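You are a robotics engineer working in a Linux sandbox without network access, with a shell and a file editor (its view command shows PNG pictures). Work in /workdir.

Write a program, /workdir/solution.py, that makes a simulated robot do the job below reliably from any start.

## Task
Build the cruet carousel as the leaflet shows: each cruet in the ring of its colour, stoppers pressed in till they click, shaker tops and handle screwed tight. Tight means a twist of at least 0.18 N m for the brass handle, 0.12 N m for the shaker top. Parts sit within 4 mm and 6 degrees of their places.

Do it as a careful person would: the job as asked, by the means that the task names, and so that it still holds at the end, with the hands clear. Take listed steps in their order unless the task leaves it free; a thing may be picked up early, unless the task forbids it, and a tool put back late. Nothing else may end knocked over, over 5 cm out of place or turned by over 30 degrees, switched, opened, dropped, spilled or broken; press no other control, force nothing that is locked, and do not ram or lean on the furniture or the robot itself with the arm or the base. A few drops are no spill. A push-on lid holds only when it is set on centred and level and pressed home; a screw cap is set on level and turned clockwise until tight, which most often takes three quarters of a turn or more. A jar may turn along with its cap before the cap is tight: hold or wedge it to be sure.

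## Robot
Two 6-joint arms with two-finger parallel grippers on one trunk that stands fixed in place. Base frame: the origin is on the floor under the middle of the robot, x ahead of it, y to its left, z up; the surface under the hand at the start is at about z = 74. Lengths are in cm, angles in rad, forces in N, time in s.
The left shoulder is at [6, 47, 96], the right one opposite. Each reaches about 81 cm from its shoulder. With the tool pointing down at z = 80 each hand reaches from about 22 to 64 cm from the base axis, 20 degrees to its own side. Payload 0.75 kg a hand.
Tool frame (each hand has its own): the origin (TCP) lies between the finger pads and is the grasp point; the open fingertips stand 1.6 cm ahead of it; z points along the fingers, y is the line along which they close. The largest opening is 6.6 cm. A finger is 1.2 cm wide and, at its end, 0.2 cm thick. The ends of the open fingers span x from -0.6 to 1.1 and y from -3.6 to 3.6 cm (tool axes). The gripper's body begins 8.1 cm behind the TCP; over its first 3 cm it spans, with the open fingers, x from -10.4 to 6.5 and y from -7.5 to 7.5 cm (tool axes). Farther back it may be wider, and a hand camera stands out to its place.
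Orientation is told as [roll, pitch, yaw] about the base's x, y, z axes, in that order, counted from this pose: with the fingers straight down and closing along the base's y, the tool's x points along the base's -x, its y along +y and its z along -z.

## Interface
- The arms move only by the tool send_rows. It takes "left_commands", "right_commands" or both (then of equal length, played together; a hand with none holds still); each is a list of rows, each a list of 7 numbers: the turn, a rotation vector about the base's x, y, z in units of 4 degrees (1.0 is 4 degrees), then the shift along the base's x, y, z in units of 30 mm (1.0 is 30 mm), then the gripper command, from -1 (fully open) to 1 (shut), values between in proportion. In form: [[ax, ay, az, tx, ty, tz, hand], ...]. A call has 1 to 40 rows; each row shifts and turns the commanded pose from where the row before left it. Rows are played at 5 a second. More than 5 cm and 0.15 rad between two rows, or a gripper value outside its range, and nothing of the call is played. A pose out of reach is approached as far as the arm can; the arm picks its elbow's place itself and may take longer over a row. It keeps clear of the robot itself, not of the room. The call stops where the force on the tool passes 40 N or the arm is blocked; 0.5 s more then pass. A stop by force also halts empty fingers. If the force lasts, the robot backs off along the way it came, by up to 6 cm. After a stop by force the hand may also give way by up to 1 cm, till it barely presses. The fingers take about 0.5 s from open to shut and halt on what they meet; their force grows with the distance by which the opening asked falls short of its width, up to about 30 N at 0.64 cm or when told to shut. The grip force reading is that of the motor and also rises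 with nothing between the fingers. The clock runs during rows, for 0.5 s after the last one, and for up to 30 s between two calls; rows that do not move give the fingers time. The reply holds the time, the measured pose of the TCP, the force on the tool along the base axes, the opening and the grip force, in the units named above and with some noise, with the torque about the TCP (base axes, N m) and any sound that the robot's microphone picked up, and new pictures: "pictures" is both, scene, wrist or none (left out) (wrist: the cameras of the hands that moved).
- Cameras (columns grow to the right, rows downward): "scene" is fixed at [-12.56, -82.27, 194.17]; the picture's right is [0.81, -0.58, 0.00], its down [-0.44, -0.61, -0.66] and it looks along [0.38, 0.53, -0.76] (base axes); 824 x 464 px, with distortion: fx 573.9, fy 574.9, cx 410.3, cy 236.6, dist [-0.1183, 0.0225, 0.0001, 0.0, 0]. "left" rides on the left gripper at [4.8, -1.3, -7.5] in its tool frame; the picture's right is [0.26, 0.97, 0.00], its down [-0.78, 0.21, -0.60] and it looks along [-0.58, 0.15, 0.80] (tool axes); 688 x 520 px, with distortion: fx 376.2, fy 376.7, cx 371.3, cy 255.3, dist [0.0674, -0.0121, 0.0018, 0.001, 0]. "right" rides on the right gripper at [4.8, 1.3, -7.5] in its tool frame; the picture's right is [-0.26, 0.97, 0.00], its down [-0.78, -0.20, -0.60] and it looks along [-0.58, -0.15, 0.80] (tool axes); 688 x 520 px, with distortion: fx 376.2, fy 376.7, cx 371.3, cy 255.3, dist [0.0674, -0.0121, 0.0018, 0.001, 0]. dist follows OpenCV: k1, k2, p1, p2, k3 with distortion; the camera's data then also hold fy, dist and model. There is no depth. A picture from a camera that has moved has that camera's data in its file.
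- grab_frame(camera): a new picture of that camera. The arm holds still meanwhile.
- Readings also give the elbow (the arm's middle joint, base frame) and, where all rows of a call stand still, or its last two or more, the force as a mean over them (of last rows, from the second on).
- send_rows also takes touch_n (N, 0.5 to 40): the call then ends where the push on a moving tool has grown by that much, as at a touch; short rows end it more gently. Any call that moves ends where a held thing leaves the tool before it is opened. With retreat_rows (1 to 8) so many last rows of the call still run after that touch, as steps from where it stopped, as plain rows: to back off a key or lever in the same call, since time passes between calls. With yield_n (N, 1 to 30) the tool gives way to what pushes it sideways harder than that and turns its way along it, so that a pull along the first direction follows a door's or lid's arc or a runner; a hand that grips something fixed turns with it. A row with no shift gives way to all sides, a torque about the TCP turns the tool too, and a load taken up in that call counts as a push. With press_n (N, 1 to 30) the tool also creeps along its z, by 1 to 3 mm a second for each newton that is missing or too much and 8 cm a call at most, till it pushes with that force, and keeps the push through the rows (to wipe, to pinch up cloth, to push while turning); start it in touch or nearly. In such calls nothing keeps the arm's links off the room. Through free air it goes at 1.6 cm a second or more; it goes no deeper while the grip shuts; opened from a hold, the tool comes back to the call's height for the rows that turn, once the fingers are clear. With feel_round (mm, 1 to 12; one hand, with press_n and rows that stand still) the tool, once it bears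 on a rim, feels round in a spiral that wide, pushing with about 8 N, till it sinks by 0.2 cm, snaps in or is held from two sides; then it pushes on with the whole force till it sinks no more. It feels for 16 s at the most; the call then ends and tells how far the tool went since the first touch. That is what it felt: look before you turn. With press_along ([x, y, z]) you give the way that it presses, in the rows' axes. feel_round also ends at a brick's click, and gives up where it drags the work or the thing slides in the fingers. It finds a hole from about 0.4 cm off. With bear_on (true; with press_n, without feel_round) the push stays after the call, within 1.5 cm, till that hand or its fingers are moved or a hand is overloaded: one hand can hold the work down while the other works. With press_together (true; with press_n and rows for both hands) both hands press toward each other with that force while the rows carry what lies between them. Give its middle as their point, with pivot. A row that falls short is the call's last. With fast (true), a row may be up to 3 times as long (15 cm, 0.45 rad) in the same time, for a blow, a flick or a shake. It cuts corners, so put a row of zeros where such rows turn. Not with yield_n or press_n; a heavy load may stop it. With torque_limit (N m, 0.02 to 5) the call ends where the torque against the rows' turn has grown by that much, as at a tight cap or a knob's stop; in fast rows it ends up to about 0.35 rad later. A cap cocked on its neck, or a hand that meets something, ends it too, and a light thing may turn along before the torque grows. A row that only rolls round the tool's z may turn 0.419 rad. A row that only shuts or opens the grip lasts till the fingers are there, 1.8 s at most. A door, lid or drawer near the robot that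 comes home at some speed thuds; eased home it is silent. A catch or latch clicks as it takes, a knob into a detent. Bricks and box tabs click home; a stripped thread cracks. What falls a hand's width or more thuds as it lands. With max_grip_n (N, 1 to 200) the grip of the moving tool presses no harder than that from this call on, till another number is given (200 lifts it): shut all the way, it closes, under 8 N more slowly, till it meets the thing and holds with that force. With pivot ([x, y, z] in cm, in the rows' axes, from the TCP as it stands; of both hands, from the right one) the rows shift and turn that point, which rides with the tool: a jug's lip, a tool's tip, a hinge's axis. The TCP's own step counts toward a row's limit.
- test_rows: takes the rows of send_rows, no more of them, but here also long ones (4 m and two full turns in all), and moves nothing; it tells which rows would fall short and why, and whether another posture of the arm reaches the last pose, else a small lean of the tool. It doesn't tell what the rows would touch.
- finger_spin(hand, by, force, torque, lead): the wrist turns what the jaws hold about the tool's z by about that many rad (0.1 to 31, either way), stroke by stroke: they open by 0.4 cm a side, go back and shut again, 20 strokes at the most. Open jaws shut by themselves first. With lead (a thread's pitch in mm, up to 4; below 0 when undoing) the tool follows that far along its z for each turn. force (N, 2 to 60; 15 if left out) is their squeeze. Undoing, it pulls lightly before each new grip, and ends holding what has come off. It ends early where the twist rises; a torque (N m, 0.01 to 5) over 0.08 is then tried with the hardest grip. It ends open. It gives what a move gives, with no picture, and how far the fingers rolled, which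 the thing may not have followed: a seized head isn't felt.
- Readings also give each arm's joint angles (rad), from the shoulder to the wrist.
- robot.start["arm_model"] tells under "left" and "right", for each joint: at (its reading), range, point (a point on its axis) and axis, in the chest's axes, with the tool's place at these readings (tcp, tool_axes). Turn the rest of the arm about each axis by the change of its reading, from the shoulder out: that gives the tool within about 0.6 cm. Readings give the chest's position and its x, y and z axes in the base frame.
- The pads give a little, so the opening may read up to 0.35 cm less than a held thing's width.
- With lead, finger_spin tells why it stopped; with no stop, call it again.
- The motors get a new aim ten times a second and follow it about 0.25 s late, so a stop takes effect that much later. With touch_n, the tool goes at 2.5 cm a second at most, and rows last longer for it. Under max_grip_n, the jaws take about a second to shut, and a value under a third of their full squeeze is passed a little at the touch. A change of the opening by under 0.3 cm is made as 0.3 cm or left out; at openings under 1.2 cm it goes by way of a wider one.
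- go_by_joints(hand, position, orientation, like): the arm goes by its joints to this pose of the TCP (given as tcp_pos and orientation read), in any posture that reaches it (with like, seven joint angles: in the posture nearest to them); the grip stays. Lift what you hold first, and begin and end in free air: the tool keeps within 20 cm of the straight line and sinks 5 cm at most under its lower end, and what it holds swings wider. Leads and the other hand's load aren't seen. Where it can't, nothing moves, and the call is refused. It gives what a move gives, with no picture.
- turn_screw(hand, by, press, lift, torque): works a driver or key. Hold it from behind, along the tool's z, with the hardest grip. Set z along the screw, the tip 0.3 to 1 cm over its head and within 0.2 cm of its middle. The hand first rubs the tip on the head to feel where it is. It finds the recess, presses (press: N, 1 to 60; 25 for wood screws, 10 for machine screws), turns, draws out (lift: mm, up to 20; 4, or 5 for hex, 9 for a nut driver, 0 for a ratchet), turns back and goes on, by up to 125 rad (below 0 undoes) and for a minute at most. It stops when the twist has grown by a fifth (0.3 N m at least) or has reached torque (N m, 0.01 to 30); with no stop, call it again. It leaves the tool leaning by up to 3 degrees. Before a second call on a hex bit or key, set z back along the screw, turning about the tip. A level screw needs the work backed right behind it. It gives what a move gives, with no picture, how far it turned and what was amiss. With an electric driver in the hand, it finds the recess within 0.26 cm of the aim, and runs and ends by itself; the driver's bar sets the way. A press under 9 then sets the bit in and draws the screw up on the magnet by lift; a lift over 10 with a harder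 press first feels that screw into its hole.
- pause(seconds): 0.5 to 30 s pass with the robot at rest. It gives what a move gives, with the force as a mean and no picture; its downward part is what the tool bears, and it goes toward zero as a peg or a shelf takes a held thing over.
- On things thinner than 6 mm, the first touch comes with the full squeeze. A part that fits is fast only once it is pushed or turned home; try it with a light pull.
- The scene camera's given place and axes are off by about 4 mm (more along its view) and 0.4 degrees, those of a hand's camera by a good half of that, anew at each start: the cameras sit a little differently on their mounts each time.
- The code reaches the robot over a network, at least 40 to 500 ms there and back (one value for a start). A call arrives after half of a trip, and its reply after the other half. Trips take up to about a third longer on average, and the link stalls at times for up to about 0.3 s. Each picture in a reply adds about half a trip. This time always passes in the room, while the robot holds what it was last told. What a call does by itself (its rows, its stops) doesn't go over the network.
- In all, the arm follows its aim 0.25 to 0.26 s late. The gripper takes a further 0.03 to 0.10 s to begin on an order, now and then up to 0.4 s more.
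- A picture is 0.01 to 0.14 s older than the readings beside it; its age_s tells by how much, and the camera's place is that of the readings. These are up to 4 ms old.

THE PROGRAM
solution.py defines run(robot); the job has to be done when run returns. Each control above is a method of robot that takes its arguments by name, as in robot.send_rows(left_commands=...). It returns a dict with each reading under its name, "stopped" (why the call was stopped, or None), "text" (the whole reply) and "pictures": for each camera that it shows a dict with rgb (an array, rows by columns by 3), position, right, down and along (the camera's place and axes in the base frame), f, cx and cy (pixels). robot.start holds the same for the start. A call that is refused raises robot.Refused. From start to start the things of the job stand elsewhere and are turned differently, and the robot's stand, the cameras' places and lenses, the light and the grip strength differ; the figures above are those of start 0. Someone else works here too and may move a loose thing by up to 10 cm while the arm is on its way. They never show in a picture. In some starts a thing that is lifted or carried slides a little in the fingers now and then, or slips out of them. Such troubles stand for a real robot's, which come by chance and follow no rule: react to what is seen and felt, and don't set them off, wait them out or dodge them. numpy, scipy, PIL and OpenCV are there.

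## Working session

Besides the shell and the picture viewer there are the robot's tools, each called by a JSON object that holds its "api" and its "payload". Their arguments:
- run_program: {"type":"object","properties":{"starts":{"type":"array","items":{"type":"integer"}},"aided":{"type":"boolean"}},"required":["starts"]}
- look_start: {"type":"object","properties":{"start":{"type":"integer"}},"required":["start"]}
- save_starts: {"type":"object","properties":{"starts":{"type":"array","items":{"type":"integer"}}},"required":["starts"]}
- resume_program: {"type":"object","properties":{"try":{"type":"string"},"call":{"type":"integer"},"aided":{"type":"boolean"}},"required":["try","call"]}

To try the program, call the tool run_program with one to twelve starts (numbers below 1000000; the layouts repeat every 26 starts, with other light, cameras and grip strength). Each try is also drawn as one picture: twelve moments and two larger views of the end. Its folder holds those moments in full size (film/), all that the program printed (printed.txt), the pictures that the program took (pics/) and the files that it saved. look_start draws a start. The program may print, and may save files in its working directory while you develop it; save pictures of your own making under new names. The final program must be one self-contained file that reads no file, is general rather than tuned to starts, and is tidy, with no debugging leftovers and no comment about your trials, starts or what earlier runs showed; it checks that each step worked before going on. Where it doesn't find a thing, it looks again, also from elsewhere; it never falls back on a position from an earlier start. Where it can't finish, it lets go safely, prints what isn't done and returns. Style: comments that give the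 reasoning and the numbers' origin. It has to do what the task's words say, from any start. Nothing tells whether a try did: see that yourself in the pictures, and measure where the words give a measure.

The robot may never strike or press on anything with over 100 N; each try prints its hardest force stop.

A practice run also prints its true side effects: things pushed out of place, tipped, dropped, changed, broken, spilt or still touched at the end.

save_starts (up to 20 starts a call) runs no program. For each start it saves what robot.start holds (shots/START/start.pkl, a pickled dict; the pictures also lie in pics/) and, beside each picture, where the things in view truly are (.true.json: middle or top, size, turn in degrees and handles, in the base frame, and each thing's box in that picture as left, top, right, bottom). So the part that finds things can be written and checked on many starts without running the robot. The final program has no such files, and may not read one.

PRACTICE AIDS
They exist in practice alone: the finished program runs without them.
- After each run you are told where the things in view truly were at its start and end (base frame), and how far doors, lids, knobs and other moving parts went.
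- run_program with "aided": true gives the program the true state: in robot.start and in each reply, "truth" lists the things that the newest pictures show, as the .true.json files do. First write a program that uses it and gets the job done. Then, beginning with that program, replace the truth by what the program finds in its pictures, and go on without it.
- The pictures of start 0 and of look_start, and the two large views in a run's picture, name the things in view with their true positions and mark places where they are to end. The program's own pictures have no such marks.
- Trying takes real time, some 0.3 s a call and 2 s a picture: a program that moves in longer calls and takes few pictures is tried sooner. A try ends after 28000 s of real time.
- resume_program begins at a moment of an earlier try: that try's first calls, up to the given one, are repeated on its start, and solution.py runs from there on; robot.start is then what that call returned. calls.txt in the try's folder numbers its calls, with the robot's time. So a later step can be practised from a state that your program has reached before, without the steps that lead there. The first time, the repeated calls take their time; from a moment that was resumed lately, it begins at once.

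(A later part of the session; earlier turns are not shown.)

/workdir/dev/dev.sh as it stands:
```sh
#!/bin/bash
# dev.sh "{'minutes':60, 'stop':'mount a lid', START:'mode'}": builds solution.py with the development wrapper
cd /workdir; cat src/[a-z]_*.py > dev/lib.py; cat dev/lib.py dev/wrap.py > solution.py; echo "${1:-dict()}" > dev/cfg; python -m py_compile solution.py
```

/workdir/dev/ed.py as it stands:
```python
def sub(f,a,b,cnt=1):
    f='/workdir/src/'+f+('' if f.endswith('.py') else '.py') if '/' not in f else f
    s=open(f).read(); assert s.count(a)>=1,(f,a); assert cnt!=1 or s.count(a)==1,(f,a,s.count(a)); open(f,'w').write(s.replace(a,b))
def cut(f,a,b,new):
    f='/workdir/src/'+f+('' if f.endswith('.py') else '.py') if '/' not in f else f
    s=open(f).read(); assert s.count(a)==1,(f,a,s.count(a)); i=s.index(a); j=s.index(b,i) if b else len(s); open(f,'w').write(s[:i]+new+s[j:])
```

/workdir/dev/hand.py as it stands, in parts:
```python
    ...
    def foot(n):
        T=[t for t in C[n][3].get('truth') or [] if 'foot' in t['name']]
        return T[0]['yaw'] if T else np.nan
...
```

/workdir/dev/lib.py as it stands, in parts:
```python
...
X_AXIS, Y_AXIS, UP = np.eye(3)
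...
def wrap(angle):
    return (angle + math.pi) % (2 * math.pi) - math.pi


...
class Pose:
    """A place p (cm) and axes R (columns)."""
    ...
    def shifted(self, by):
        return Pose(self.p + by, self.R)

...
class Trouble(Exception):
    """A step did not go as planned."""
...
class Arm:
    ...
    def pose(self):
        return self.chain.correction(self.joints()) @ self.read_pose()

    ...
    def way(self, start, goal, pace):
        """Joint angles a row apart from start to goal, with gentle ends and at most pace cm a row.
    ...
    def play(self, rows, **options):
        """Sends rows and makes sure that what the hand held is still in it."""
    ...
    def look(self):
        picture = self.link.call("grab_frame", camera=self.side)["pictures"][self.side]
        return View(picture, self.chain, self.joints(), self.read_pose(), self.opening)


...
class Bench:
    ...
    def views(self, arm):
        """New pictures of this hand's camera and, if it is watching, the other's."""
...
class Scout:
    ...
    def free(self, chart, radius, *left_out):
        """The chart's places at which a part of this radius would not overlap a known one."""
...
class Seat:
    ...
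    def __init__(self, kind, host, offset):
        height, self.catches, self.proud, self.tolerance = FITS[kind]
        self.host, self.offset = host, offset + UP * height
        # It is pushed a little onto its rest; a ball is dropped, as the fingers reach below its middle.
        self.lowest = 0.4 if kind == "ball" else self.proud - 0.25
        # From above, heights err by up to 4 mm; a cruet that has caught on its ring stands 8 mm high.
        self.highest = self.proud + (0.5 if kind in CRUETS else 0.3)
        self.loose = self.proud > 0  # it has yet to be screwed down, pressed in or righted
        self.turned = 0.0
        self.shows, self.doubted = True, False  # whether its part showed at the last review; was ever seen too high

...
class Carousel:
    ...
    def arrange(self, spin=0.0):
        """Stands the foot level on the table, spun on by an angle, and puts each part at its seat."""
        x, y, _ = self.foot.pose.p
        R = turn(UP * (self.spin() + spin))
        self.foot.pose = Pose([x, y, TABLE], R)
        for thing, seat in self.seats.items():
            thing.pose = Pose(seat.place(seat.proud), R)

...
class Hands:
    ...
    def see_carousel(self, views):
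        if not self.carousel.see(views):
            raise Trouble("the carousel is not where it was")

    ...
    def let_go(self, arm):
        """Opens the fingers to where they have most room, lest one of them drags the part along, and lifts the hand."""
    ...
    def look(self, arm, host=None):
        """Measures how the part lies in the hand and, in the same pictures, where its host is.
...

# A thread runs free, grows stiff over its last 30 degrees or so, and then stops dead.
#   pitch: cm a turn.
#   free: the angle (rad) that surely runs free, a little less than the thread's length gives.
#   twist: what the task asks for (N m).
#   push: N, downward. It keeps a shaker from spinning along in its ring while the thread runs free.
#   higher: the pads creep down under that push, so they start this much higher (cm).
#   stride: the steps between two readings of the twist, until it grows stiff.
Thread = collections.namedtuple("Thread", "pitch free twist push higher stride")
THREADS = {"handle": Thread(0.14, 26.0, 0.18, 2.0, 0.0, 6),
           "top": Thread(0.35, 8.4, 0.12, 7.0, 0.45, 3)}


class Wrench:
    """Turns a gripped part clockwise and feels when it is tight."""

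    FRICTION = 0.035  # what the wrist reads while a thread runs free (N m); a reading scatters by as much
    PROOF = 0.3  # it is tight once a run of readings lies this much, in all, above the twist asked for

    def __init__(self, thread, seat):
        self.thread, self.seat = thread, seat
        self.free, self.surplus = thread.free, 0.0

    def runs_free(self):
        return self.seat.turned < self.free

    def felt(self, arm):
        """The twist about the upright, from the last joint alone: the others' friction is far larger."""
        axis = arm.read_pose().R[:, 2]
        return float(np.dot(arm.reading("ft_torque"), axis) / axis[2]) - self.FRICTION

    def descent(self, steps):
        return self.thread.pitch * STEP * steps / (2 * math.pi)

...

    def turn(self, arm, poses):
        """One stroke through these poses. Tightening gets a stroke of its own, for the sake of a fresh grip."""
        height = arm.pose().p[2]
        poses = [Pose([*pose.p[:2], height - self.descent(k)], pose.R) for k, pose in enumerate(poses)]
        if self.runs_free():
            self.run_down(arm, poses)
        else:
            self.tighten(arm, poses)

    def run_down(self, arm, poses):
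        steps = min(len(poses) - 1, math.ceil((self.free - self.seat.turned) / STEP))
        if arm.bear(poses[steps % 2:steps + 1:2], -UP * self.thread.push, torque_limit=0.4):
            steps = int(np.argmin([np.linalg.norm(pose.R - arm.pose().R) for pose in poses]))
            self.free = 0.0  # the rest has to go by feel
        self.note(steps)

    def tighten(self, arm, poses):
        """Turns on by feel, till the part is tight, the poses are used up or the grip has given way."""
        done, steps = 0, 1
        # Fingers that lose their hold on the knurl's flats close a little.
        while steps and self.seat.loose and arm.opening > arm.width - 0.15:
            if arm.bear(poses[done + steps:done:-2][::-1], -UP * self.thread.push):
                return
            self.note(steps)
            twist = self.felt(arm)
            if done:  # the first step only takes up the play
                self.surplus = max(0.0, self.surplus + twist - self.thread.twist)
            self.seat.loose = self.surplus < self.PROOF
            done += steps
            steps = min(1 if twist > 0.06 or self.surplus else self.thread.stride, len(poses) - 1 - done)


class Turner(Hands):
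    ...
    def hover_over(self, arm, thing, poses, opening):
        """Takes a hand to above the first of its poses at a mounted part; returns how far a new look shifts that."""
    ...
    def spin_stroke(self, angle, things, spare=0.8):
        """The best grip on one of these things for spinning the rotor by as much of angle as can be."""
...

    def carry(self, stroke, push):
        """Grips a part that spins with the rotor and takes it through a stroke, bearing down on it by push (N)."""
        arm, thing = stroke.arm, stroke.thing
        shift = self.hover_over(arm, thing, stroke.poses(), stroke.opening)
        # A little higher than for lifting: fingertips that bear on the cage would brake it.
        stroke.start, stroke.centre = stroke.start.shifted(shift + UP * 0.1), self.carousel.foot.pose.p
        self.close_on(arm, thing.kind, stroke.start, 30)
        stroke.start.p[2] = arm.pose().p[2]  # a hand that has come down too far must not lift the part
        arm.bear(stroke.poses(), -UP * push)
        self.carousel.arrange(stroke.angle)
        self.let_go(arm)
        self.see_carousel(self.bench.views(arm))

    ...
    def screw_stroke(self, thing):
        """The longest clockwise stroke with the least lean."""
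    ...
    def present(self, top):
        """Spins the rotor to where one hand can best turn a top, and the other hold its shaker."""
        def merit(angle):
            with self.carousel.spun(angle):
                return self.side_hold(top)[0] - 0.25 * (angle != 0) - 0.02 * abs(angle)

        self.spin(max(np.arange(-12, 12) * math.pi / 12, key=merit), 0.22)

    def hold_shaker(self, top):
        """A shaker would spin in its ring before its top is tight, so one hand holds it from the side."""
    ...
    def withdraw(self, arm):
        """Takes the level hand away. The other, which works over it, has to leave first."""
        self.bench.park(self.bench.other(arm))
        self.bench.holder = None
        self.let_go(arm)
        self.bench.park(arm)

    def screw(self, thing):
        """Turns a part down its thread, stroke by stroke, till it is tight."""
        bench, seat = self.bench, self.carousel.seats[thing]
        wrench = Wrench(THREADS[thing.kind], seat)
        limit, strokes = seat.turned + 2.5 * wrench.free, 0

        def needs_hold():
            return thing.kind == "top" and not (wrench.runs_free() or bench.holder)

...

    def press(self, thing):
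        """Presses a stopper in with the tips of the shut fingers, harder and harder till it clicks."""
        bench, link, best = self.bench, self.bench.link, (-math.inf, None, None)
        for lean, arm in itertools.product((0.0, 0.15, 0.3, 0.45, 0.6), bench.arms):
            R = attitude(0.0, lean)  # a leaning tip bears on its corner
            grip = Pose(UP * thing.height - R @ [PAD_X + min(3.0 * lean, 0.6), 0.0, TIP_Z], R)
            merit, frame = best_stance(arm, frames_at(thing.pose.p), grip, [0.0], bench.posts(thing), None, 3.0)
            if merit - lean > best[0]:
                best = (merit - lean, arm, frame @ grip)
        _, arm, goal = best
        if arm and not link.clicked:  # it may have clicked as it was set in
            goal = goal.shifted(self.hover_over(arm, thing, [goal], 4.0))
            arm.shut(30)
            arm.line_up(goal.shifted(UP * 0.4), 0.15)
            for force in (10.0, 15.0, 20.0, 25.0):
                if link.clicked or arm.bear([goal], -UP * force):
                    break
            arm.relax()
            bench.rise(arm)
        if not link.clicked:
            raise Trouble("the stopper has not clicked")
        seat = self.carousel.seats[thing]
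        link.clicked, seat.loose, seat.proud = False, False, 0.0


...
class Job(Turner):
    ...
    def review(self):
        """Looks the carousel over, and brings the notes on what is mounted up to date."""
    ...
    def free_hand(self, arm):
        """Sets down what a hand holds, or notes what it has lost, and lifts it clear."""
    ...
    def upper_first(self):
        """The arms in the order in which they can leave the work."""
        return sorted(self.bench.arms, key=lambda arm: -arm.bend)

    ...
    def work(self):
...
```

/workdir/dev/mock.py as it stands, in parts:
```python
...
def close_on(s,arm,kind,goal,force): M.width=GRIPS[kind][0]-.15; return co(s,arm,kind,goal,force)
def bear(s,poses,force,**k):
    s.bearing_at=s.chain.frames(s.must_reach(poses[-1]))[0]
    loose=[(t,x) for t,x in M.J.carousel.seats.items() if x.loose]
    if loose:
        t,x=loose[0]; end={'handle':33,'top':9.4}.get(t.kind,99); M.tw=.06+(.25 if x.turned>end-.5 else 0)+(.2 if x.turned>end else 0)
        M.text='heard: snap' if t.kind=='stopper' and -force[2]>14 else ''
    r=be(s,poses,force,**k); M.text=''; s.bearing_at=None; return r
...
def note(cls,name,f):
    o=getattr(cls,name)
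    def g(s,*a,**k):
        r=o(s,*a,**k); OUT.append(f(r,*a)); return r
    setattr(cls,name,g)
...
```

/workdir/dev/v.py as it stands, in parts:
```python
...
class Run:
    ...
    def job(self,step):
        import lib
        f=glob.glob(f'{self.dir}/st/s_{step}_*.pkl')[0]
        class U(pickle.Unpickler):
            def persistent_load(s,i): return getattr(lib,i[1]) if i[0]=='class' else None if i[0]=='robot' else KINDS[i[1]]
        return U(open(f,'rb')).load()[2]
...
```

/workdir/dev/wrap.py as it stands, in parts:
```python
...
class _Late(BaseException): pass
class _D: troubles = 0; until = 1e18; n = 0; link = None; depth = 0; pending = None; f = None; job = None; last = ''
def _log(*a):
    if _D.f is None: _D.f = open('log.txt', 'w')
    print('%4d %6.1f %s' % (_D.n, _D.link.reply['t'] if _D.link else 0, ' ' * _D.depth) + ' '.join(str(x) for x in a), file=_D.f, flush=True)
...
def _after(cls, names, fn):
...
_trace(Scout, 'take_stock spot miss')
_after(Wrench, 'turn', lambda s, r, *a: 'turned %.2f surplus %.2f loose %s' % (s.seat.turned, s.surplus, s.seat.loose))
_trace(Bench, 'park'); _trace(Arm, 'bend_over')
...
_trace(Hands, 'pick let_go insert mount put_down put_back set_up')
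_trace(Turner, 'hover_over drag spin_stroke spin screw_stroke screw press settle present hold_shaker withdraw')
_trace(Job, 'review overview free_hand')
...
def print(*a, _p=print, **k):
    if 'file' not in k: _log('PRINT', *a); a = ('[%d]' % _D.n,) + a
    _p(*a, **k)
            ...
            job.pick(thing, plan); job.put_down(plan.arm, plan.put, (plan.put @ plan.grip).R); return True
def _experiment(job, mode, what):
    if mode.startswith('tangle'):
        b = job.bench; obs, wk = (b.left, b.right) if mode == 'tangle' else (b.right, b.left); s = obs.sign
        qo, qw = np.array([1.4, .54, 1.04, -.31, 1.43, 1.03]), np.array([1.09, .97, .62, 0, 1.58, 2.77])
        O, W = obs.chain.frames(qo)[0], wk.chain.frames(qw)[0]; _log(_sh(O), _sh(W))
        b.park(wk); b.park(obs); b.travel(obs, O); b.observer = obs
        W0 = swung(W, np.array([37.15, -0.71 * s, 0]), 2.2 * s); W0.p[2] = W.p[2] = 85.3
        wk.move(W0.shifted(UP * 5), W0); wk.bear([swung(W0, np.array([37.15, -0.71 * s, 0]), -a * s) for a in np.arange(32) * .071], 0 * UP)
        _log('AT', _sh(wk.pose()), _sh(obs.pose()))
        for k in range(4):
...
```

```bash
cd /workdir/dev; cat > /tmp/e1.py <<'E'
from ed import *
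cut('m_turn','# A thread runs free, grows stiff','class Wrench','''# A thread runs free, grows stiff over its last 30 degrees or so, and then stops dead.
#   pitch: cm a turn.
#   free: the angle (rad) that surely runs free, a little less than the thread's length gives.
#   twist: what the task asks for (N m).
#   push: N, downward. It keeps a shaker from spinning along in its ring while the thread runs free.
#   higher: the pads creep down under that push, so they start this much higher (cm).
#   stride: the steps between two readings of the twist, until it grows stiff.
#   early: if it grows stiff before this angle, it has jammed. The handle's six turns are 37.7 rad;
#     a collar that lies off centre on the spindle's shoulder is 0.5 mm higher, and stops it at 36.1.
Thread = collections.namedtuple("Thread", "pitch free twist push higher stride early")
THREADS = {"handle": Thread(0.14, 26.0, 0.18, 2.0, 0.0, 6, 37.1),
           "top": Thread(0.35, 8.4, 0.12, 7.0, 0.45, 3, 0.0)}


''')
sub('m_turn','''    PROOF = 0.3  # it is tight once a run of readings lies this much, in all, above the twist asked for
''','''    PROOF = 0.3  # it is tight once a run of readings lies this much, in all, above the twist asked for
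    JAMS = 4  # if it stops short so often, the count of its turns is what errs
''')
sub('m_turn','''        self.free, self.surplus = thread.free, 0.0
''','''        self.free, self.surplus = thread.free, 0.0
        self.idle, self.jammed = [0.0] * 3, False  # the readings before it should grow stiff; whether it has
''')
cut('m_turn','    def turn(self, arm, poses):','    def run_down','''    def along_thread(self, arm, poses, sense):
        """The poses at the heights that the thread gives, from the hand's on: downward (1) or upward (-1)."""
        height = arm.pose().p[2]
        return [Pose([*pose.p[:2], height - self.descent(sense * k)], pose.R) for k, pose in enumerate(poses)]

    def turn(self, arm, poses):
        """One stroke through these poses. Tightening gets a stroke of its own, for the sake of a fresh grip."""
        if self.runs_free():
            self.run_down(arm, self.along_thread(arm, poses, 1))
        else:
            self.tighten(arm, self.along_thread(arm, poses, 1))

    def undo(self, arm, poses):
        """One stroke back. The push keeps the foot from turning along."""
        steps = len(poses) - 1
        if not arm.bear(self.along_thread(arm, poses, -1)[steps % 2::2], -UP * 6.0):
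            self.note(-steps)
        self.surplus, self.jammed = 0.0, False

''')
sub('m_turn','''            twist = self.felt(arm)
            if done:''','''            twist = self.felt(arm)
            if self.seat.turned < self.thread.early and self.seat.jams < self.JAMS:
                self.jammed = twist > np.median(self.idle) + 0.2  # the median, as a leaning wrist reads too little
                if self.jammed:
                    return
                self.idle.append(twist)
            if done:''')
sub('m_turn','''        """Turns on by feel, till the part is tight, the poses are used up or the grip has given way."""''','''        """Turns on by feel, till the part is tight or jams, the poses are used up or the grip has given way."""''')
sub('m_turn','''    def carry(self, stroke, push):
        """Grips a part that spins with the rotor and takes it through a stroke, bearing down on it by push (N)."""
        arm, thing = stroke.arm, stroke.thing
        shift = self.hover_over(arm, thing, stroke.poses(), stroke.opening)
        # A little higher than for lifting: fingertips that bear on the cage would brake it.
        stroke.start, stroke.centre = stroke.start.shifted(shift + UP * 0.1), self.carousel.foot.pose.p
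''','''    def carry(self, stroke, push):
        """Grips a mounted part and takes it through a stroke round the spindle, bearing down on it by push (N)."""
        arm, thing = stroke.arm, stroke.thing
        shift = self.hover_over(arm, thing, stroke.poses(), stroke.opening)
        # A little higher than for lifting: fingertips that bear on the cage would brake it.
        stroke.start, stroke.centre = stroke.start.shifted(shift + UP * 0.1), self.carousel.foot.pose.p
''')
sub('m_turn','''        self.carousel.arrange(stroke.angle)
''','''        self.carousel.arrange(0.0 if thing.kind == "collar" else stroke.angle)  # all else takes the rotor along
''')
cut('m_turn','    def screw(self, thing):','    def press(self','''    def wrench_stroke(self, thing, work, back=0):
        """Grips a part on its thread and lets work(arm, poses) turn it: clockwise, or up to so many steps back."""
        stroke = self.screw_stroke(thing)
        if stroke.arm is None:
            raise Trouble("there is no room to turn the %s" % thing.kind)
        poses = stroke.poses()[back::-1] if back else stroke.poses()
        shift = self.hover_over(stroke.arm, thing, poses, stroke.opening)
        poses = [pose.shifted(shift) for pose in poses]
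        self.close_on(stroke.arm, thing.kind, poses[0], 200)
        work(stroke.arm, poses)
        self.let_go(stroke.arm)
        return stroke.arm

    def free_collar(self, handle, wrench):
        """Backs the handle off a collar that it has jammed on, and turns the collar.

        Whether the collar slides to the middle under the handle depends on how it is turned, and
        repeats every 45 degrees. So it is turned by half of that, and a little more for the play.
        """
        print("Easing the handle, since it has jammed short of its seat.")
        self.carousel.seats[handle].jams += 1
        self.wrench_stroke(handle, wrench.undo, 50)
        stroke = self.spin_stroke(-0.42, [part for part in self.carousel.seats if part.kind == "collar"])
        if stroke.arm is None:
            raise Trouble("there is no room to turn the collar")
        stroke.start = stroke.start.shifted(UP * 0.1)  # well clear of the hub, which is wider
        self.carry(stroke, 0.0)

    def screw(self, thing):
        """Turns a part down its thread, stroke by stroke, till it is tight."""
        bench, seat = self.bench, self.carousel.seats[thing]
        wrench = Wrench(THREADS[thing.kind], seat)
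        limit, strokes = seat.turned + 2.5 * wrench.free, 0

        def needs_hold():
            return thing.kind == "top" and not (wrench.runs_free() or bench.holder)

        if thing.kind == "top" and wrench.runs_free():
            self.present(thing)
        while seat.loose:
            strokes += 1
            if seat.turned > limit or strokes > 30:
                raise Trouble("the %s does not get tight" % thing.kind)
            if needs_hold():
                self.hold_shaker(thing)
            arm = self.wrench_stroke(thing, wrench.turn)
            if wrench.jammed:
                self.free_collar(thing, wrench)
            if needs_hold():  # the rotor drifts by up to a centimetre in a stroke, which the holder has to know
                self.see_carousel(bench.views(arm))
        seat.proud = 0.0
        if bench.holder:
            self.withdraw(bench.holder)

''')
sub('k_carousel','''        self.turned = 0.0
''','''        self.turned, self.jams = 0.0, 0  # how far its part has been screwed down (rad); how often that has jammed
''')
sub('/workdir/dev/wrap.py',"settle present hold_shaker withdraw'","settle present hold_shaker withdraw free_collar carry'")
sub('/workdir/dev/wrap.py',"_after(Wrench, 'turn', lambda s, r, *a: 'turned %.2f surplus %.2f loose %s' % (s.seat.turned, s.surplus, s.seat.loose))","_after(Wrench, 'turn undo', lambda s, r, *a: 'turned %.2f surplus %.2f loose %s%s' % (s.seat.turned, s.surplus, s.seat.loose, ' JAMMED' * int(s.jammed)))")
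sub('/workdir/dev/wrap.py','''def _experiment(job, mode, what):
''','''def _truth():
    for arm in _D.job.bench.arms:
        arm.look()
        for t in _D.link.reply.get('truth') or []: _D.T = {**getattr(_D, 'T', {}), t['name']: t}
    T = _D.T; c, f, h = T['brass collar'], T['carousel foot'], T.get('brass handle')
    _log('TRUTH rel', (c['yaw'] - f['yaw']) % 45, 'collar', c['yaw'], c['tilt'], c['foot_top_z'], 'foot', f['yaw'], 'handle', h and (h['centre'][2], h['yaw']))
    return (c['yaw'] - f['yaw']) % 45
def _experiment(job, mode, what):
    if mode.startswith('jam') and what == 'fasten the handle':
        C = job.carousel; handle = [t for t in C.seats if t.kind == 'handle'][0]; collar = [t for t in C.seats if t.kind == 'collar'][0]; seat = C.seats[handle]
        for cycle in range(9):
            try:
                _log('== CYCLE', cycle)
                if not seat.loose:
                    job.wrench_stroke(handle, Wrench(THREADS['handle'], seat).undo, 74); seat.loose, seat.jams = True, 0
                    while seat.turned > 35.0: job.wrench_stroke(handle, Wrench(THREADS['handle'], seat).undo, 30)
                for k in range(2):
                    d = (_truth() - (6.5, 22.0)[(cycle + int(mode[3:])) % 2] + 2.5) % 45 - 2.5
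                    if abs(d) <= 2.5: break
                    st = job.spin_stroke(-math.radians(d + 2), [collar]); st.start = st.start.shifted(UP * 0.1); job.carry(st, 0.0)
                _truth(); job.screw(handle); _truth()
            except Trouble as e:
                print('jam', e)
                for arm in job.upper_first(): job.free_hand(arm)
                job.review()
        raise _Late()
''')
E
PYTHONPATH=.:$PYTHONPATH python /tmp/e1.py; cd /workdir; dev/dev.sh "{'minutes':40,'troubles':6, 26:'jam0', 28:'jam1', 33:'jam0', 57:'jam1', 61:'jam0', 63:'jam1', 34:'jam0', 38:'jam1', 71:'jam0', 41:'jam1'}"; cat dev/mock.py
```

```text
# the whole job on a kinematic stand-in without pictures: finds crashes and planning dead ends
from v import *
import lib,traceback
class Mock:
    class Refused(Exception): pass
    def __init__(s,J):
        s.J=J; s.r=J.bench.link.reply; s.cmd={a.side:a.read_pose() for a in J.bench.arms}; s.width=2; s.calls=0; s.pics=0; s.rows=0; s.tw=0
    def send_rows(s,**k):
        s.calls+=1; text=''
        for a in s.J.bench.arms:
            rows=k.get(a.side+'_commands')
            if not rows: continue
            assert 1<=len(rows)<=40; s.rows+=len(rows)
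            for w in np.array(rows):
                assert np.linalg.norm(w[3:6]*3)<5 and np.linalg.norm(np.radians(w[:3]*4))<.15 and abs(w[6])<=1,w
                s.cmd[a.side]=s.cmd[a.side].moved(np.r_[w[3:6]*3,np.radians(w[:3]*4)])
            P=a.chain.frames(a.aim)[0] if a.aim is not None and getattr(a,'bearing_at',None) is None else a.bearing_at or s.cmd[a.side]
            q=a.chain.solve(P,a.bend); s.r[a.side+'_tcp_pos']=list(P.p); s.r[a.side+'_orientation']=list(Rotation.from_matrix(P.R@TOOL_DOWN.T).as_euler('xyz'))
            s.r[a.side+'_joint angles']=list(np.insert(q,2,0)); g=rows[-1][6]
            s.r[a.side+'_grip_width']=s.width if g==1 else (1-g)*3.3
            s.r[a.side+'_ft_torque']=[0,0,s.tw]
        return dict(stopped=None,text=s.text)
    def go_by_joints(s,hand,position,orientation,like):
        a=[a for a in s.J.bench.arms if a.side==hand][0]; s.calls+=1; a.aim=np.array(like)[Chain.JOINTS]
        s.r[hand+'_tcp_pos'],s.r[hand+'_orientation'],s.r[hand+'_joint angles']=position,orientation,like; s.cmd[hand]=a.read_pose()
        assert np.linalg.norm(a.chain.frames(a.aim)[0].twist_to(a.read_pose()))<1e-3
        return dict(stopped=None,text='')
    text=''
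    def grab_frame(s,camera):
        s.pics+=1
        return dict(stopped=None,text='',pictures={camera:dict(rgb=np.zeros((8,8,3),np.uint8),position=[0,0,100],right=[1,0,0],down=[0,1,0],along=[0,0,1],f=376,cx=4,cy=4)})
lib.fit=lambda loose,*a,**k:{t:.6 for g,_ in loose for t in g}
lib.scan=lambda *a,**k:None; lib.find_spin=lambda *a,**k:None; lib.best_twist=lambda t,tw,*a:(np.zeros(6),.5); lib.showing_through=lambda *a:0
Carousel.count_rings=lambda *a:None; Scout.looks_right=lambda *a:True
def rr(s,v): s.rings=list(np.random.default_rng(1).permutation(CRUETS)); s.rings=[str(x) for x in s.rings]
Carousel.read_rings=rr; Scout.find=lambda s,k:None
co,be,pr=Hands.close_on,Arm.bear,Turner.press
def close_on(s,arm,kind,goal,force): M.width=GRIPS[kind][0]-.15; return co(s,arm,kind,goal,force)
def bear(s,poses,force,**k):
    s.bearing_at=s.chain.frames(s.must_reach(poses[-1]))[0]
    loose=[(t,x) for t,x in M.J.carousel.seats.items() if x.loose]
    if loose:
        t,x=loose[0]; end={'handle':33,'top':9.4}.get(t.kind,99); M.tw=.06+(.25 if x.turned>end-.5 else 0)+(.2 if x.turned>end else 0)
        M.text='heard: snap' if t.kind=='stopper' and -force[2]>14 else ''
    r=be(s,poses,force,**k); M.text=''; s.bearing_at=None; return r
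Hands.close_on,Arm.bear=close_on,bear
def note(cls,name,f):
    o=getattr(cls,name)
    def g(s,*a,**k):
        r=o(s,*a,**k); OUT.append(f(r,*a)); return r
    setattr(cls,name,g)
lean=lambda R: math.acos(np.clip(-R[2,2],-1,1))
note(Hands,'mount',lambda r,t,s,p:'%s%s%.2f%s'%(t.kind[:3],p.arm.side[0].upper(),lean(p.grip.R),'' if p.opening>=open_for(t.kind) else '<%.1f m%.1f>'%((p.opening-GRIPS[t.kind][0])/2,p.merit)))
note(Hands,'set_up',lambda r,t:'(setup %s)'%t.kind)
note(Turner,'spin_stroke',lambda r,a,*b:'(spin %.1f/%.1f)'%(r.angle,a))
note(Turner,'screw_stroke',lambda r,a:'[%s%.1f/%.1f]'%(r.arm and r.arm.side[0].upper(),-r.angle,lean(r.start.R) if r.arm else 9))
note(Turner,'hold_shaker',lambda r,t:(a:=M.J.bench.holder) and '{%s %s yaw%.0f in%.2f}'%(a.side[0].upper(),t.pose.p[:2].round(),math.degrees(math.atan2(a.pose().R[1,2],a.pose().R[0,2])),a.pose().R[:,2]@unit((M.J.carousel.foot.pose.p-t.pose.p)*[1,1,0])))
note(Turner,'press',lambda r,a:'press'); note(Turner,'drag',lambda r,a:'drag%s'%a[:2])
note(Bench,'watch',lambda r,*a:'' if M.J.bench.observer else 'NOWATCH')
def rewall(J):
    b=J.bench; F=b.fixtures; old=(F[:,2]==.5)&(F[:,3]==75.25)
    if old.any():
        b.fixtures=F[~old]
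        for t in b.trays: b.add_fixtures(t.border(0.4,0.25)[0],0.35,75.25)
if __name__=='__main__':
  for name in sys.argv[1:]:
    R=Run(name.replace('.','_start')); J=R.job(1); J.bench.holder=None; rewall(J); M=J.bench.link.robot=Mock(J); OUT=[]; t0=time.process_time()
    lib.print=lambda *a:OUT.append('\n   !%s'%a)
    for a in J.bench.arms: a.bearing_at=None
    lib.Job=lambda r:J
    try:
        run(None)
        if os.environ.get('LEAN'):
            for t in list(J.carousel.seats):
                if t.kind in CRUETS: J.carousel.seats[t].loose=True; run(None)
    except Exception: OUT.append(traceback.format_exc())
    lib.Job=Job
    print(name,'cpu %.0f calls %d rows %d pics %d'%(time.process_time()-t0,M.calls,M.rows,M.pics),' '.join(filter(None,OUT)),flush=True)
```

```bash
cd /workdir/dev; sed -i "s/end={'handle':33,'top':9.4}.get(t.kind,99)/end={'handle':36.4 if x.jams<int(os.environ.get('JAMS',1)) else 38.6,'top':9.4}.get(t.kind,99)/" mock.py; cat z15.py | head -30; (JAMS=2 PYTHONPATH=.:$PYTHONPATH python z15.py 032.61 032.57 | cut -c1-900 &  JAMS=5 PYTHONPATH=.:$PYTHONPATH python z15.py 032.71 035.89 | cut -c1-900; wait)
```

```text
import mock,sys
from mock import *
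import importlib.util
src=open('src_old9/i_work.py').read(); ns=dict(vars(lib)); exec(src,ns); oldwatch=ns['Bench'].watch
w=Bench.watch; ST=[]
def stats(b,worker,point,poses,pose):
    arm=b.other(worker); sweep=cKDTree(b.sweep(worker,poses)); tool=poses[0]
    ring = np.array([point + heading(a) for a in np.arange(12) * math.pi / 6])
    around = [thing for thing in b.things if thing is not worker.held and 2.5 < thing.away(point) < 20]
    eye = pose.apply(arm.eye)
    hidden = [thing.blocks(ring, eye) for thing in around]+[hull_blocks(planes, tool.local(ring), tool.local(eye), 0.1) for planes in hand_hulls(3.0)]
    return sweep.query(arm.skin(arm.must_reach(pose)))[0].min(),np.any(hidden,axis=0).mean(),np.linalg.norm(eye-point),np.linalg.norm(np.cross(unit(eye - point), unit(tool.apply(worker.eye) - point)))
def watch(b,worker,point,poses):
    arm=b.other(worker)
    if arm is b.holder: return w(b,worker,point,poses)
    got=[arm.pose()]; keep=b.observer
    b.travel=lambda a,g:got.append(g); b.park=lambda a,*x: got.append(None) if a is arm else 0
    oldwatch(b,worker,point,poses); del b.travel,b.park; b.observer=keep
    t0=time.process_time(); w(b,worker,point,poses); t0=time.process_time()-t0
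    o=stats(b,worker,point,poses,got[-1]) if got[-1] else [np.nan]*4
    n=stats(b,worker,point,poses,arm.pose()) if b.observer else [np.nan]*4
    ST.append([*o,*n,t0,worker.held is not None])
Bench.watch=watch
for name in sys.argv[1:]:
    R=Run(name.replace('.','_start')); J=R.job(1); J.bench.holder=None
    E,T=pickle.load(open('/tmp/st_%s.pkl'%name,'rb'))
    for a,(e,wh) in zip(J.bench.arms,E): a.chain.errors=e
    J.bench.things=[Thing(k,Pose(p,Rr)) for k,p,Rr in T]; J.carousel.foot=J.bench.things[0]
    M=mock.M=J.bench.link.robot=Mock(J); OUT=mock.OUT=[]; t0=time.process_time(); ST.clear()
    lib.print=lambda *a:OUT.append('\n   !%s'%a)Traceback (most recent call last):
Traceback (most recent call last):
  File "/workdir/dev/z15.py", line 26, in <module>
    E,T=pickle.load(open('/tmp/st_%s.pkl'%name,'rb'))
                    ~~~~^^^^^^^^^^^^^^^^^^^^^^^^^^^^
  File "/workdir/dev/z15.py", line 26, in <module>
    E,T=pickle.load(open('/tmp/st_%s.pkl'%name,'rb'))
                    ~~~~^^^^^^^^^^^^^^^^^^^^^^^^^^^^
FileNotFoundError: [Errno 2] No such file or directory: '/tmp/st_032.71.pkl'
FileNotFoundError: [Errno 2] No such file or directory: '/tmp/st_032.61.pkl'
```

```bash
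cd /workdir/dev; (JAMS=2 PYTHONPATH=.:$PYTHONPATH python mock.py 032.61 032.57 | cut -c1-1100 &  JAMS=5 PYTHONPATH=.:$PYTHONPATH python mock.py 032.71 035.89 | cut -c1-1100; wait)
```

```text
032.71 cpu 51 calls 871 rows 5782 pics 223 drag[41.92 -0.5 ] cagR0.15 balL0.00 balL0.00 balL0.15 balL0.15 (spin -2.6/-2.6) balL0.00 balL0.00 plaL0.30 colL0.15 hanL0.45 [R2.2/0.3] [R2.2/0.3] [R2.2/0.3] [R2.2/0.3] [R2.2/0.3] [R2.2/0.3] [R2.2/0.3] [R2.0/0.2] [R2.0/0.2] [R2.0/0.2] [R2.0/0.2] [R2.0/0.2] [R2.3/0.3] [R2.4/0.3] [R2.4/0.3] [R2.4/0.3] [R2.4/0.3] [R2.4/0.3] 
   !Easing the handle, since it has jammed short of its seat. [R2.4/0.3] (spin -0.4/-0.4) [R2.4/0.3] 
   !Easing the handle, since it has jammed short of its seat. [R2.4/0.3] (spin -0.4/-0.4) [R2.4/0.3] 
   !Easing the handle, since it has jammed short of its seat. [R2.4/0.3] (spin -0.4/-0.4) [R2.4/0.3] 
   !Easing the handle, since it has jammed short of its seat. [R2.4/0.3] (spin -0.4/-0.4) [R2.4/0.3] [R2.4/0.3] salR0.15 chiR0.15 (spin -2.0/-2.0) NOWATCH pepR0.00 soyR0.45 (spin -2.5/-2.5) vinR0.30 lidR0.00 stoR0.00 press stoR0.15 press (spin -2.5/-2.5) topR0.00 (spin -1.6/-1.6) [L5.2/0.0] [L5.2/0.0] {L [37.  4.] yaw-60 in0.92} [R1.4/0.3] NOWATCH topR0.00 [R5.2/0.0] [R5.2/0.0] {R [36. -4.] yaw60 in0.89} [L1.3/0.3] NOWATCH 
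   !The carousel is built.
035.89 cpu 57 calls 827 rows 5621 pics 215 drag[43.4  5. ] cagR0.45 balL0.00 balL0.00 balL0.00 balL0.00 balL0.15 (spin 3.1/3.1) balL0.00 plaL0.15 colL0.00 hanL0.15 [L3.0/0.1] [L3.0/0.1] [L3.0/0.1] [L3.0/0.1] [L3.0/0.1] [L3.0/0.1] [L5.2/0.0] [L5.2/0.0] [L5.2/0.0] [L5.2/0.0] 
   !Easing the handle, since it has jammed short of its seat. [L5.2/0.0] (spin -0.4/-0.4) [L5.2/0.0] 
   !Easing the handle, since it has jammed short of its seat. [L5.2/0.0] (spin -0.4/-0.4) [L5.2/0.0] 
   !Easing the handle, since it has jammed short of its seat. [L5.2/0.0] (spin -0.4/-0.4) [L5.2/0.0] 
   !Easing the handle, since it has jammed short of its seat. [L5.2/0.0] (spin -0.4/-0.4) [L5.2/0.0] salR0.15 chiR0.30 pepR0.45 vinR0.60 (spin -2.6/-2.9) soyR0.00 (spin -2.5/-2.8) lidR0.00 stoR0.30 press (setup stopper) (spin 2.2/2.2) stoR0.15 press (spin 1.3/1.3) topR0.00 [R3.0/0.1] [R3.0/0.1] [R3.0/0.1] {R [39. -1.] yaw60 in0.99} [L1.2/0.2] NOWATCH topR0.30 (spin 0.8/0.8) [L5.2/0.0] [L5.2/0.0] {R [37.  2.] yaw60 in0.83} [L2.0/0.2] NOWATCH 
   !The carousel is built.
032.61 cpu 55 calls 877 rows 5654 pics 227 drag[47.76 -4.  ] cagR0.45 balL0.30 balL0.30 balL0.30 (spin 1.8/2.0) balL0.30 balL0.45 (spin 2.3/2.3) balL0.30 plaL0.60 colL0.45 hanL0.60 [R1.8/0.3] [R1.8/0.3] [R1.8/0.3] [R1.8/0.3] [R1.8/0.3] [R1.8/0.3] [R1.8/0.3] [R1.8/0.3] [R1.8/0.3] [R1.8/0.3] [R1.8/0.3] [R1.8/0.3] [R1.8/0.3] [R1.8/0.3] [R1.8/0.3] [R1.8/0.3] [R1.8/0.3] [R1.8/0.3] [R1.8/0.3] [R1.8/0.3] [R1.8/0.3] 
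   !Easing the handle, since it has jammed short of its seat. [R1.8/0.3] (spin -0.4/-0.4) [R1.8/0.3] 
   !Easing the handle, since it has jammed short of its seat. [R1.8/0.3] (spin -0.4/-0.4) [R1.8/0.3] [R1.8/0.3] [R1.8/0.3] salR0.00 chiR0.15 (spin -2.0/-2.1) NOWATCH pepR0.00 soyR0.60<0.5 m0.9> (spin -2.5/-2.6) vinR0.45 lidR0.15 stoR0.00 press stoR0.15 press (spin 2.3/2.4) topR0.00 (spin -0.8/-0.8) [R5.2/0.0] [R5.2/0.0] {L [41. -3.] yaw-45 in0.76} [R1.4/0.0] NOWATCH (spin 2.0/2.1) topR0.00 (spin -0.8/-0.8) [R5.2/0.0] [R5.2/0.0] {L [41. -3.] yaw-45 in0.76} [R1.4/0.0] NOWATCH 
   !The carousel is built.
032.57 cpu 56 calls 820 rows 5316 pics 217 drag[42.36 -0.5 ] cagR0.30 balL0.00 balL0.00 balL0.00 (spin -2.0/-2.0) balL0.00 balL0.00 (spin -2.1/-2.1) balL0.00 plaL0.15 colL0.15 hanL0.30 [R2.2/0.3] [R2.2/0.3] [R2.2/0.3] [R2.2/0.3] [R2.2/0.3] [R2.2/0.3] [R2.2/0.3] [R2.2/0.3] [R2.2/0.3] [R2.2/0.3] [R2.2/0.3] [R2.2/0.3] [R2.2/0.3] [R2.2/0.3] [R2.2/0.3] [R2.2/0.3] [R2.2/0.3] 
   !Easing the handle, since it has jammed short of its seat. [R2.2/0.3] (spin -0.4/-0.4) [R2.2/0.3] 
   !Easing the handle, since it has jammed short of its seat. [R2.2/0.3] (spin -0.4/-0.4) [R2.2/0.3] [R2.2/0.3] [R2.2/0.3] chiR0.00 salR0.00 (spin -1.7/-1.7) pepR0.00 soyR0.30 (spin -2.5/-2.5) vinR0.45 lidR0.15 stoR0.45 press stoR0.60 press (spin -2.5/-2.5) topR0.00 (spin -1.3/-1.3) [L5.2/0.0] [L5.2/0.0] {L [36.  2.] yaw-60 in0.79} [R1.6/0.3] NOWATCH topR0.00 (spin -1.3/-1.3) [L5.2/0.0] [L5.2/0.0] {L [36.  2.] yaw-60 in0.82} [R1.5/0.3] NOWATCH 
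   !The carousel is built.
```

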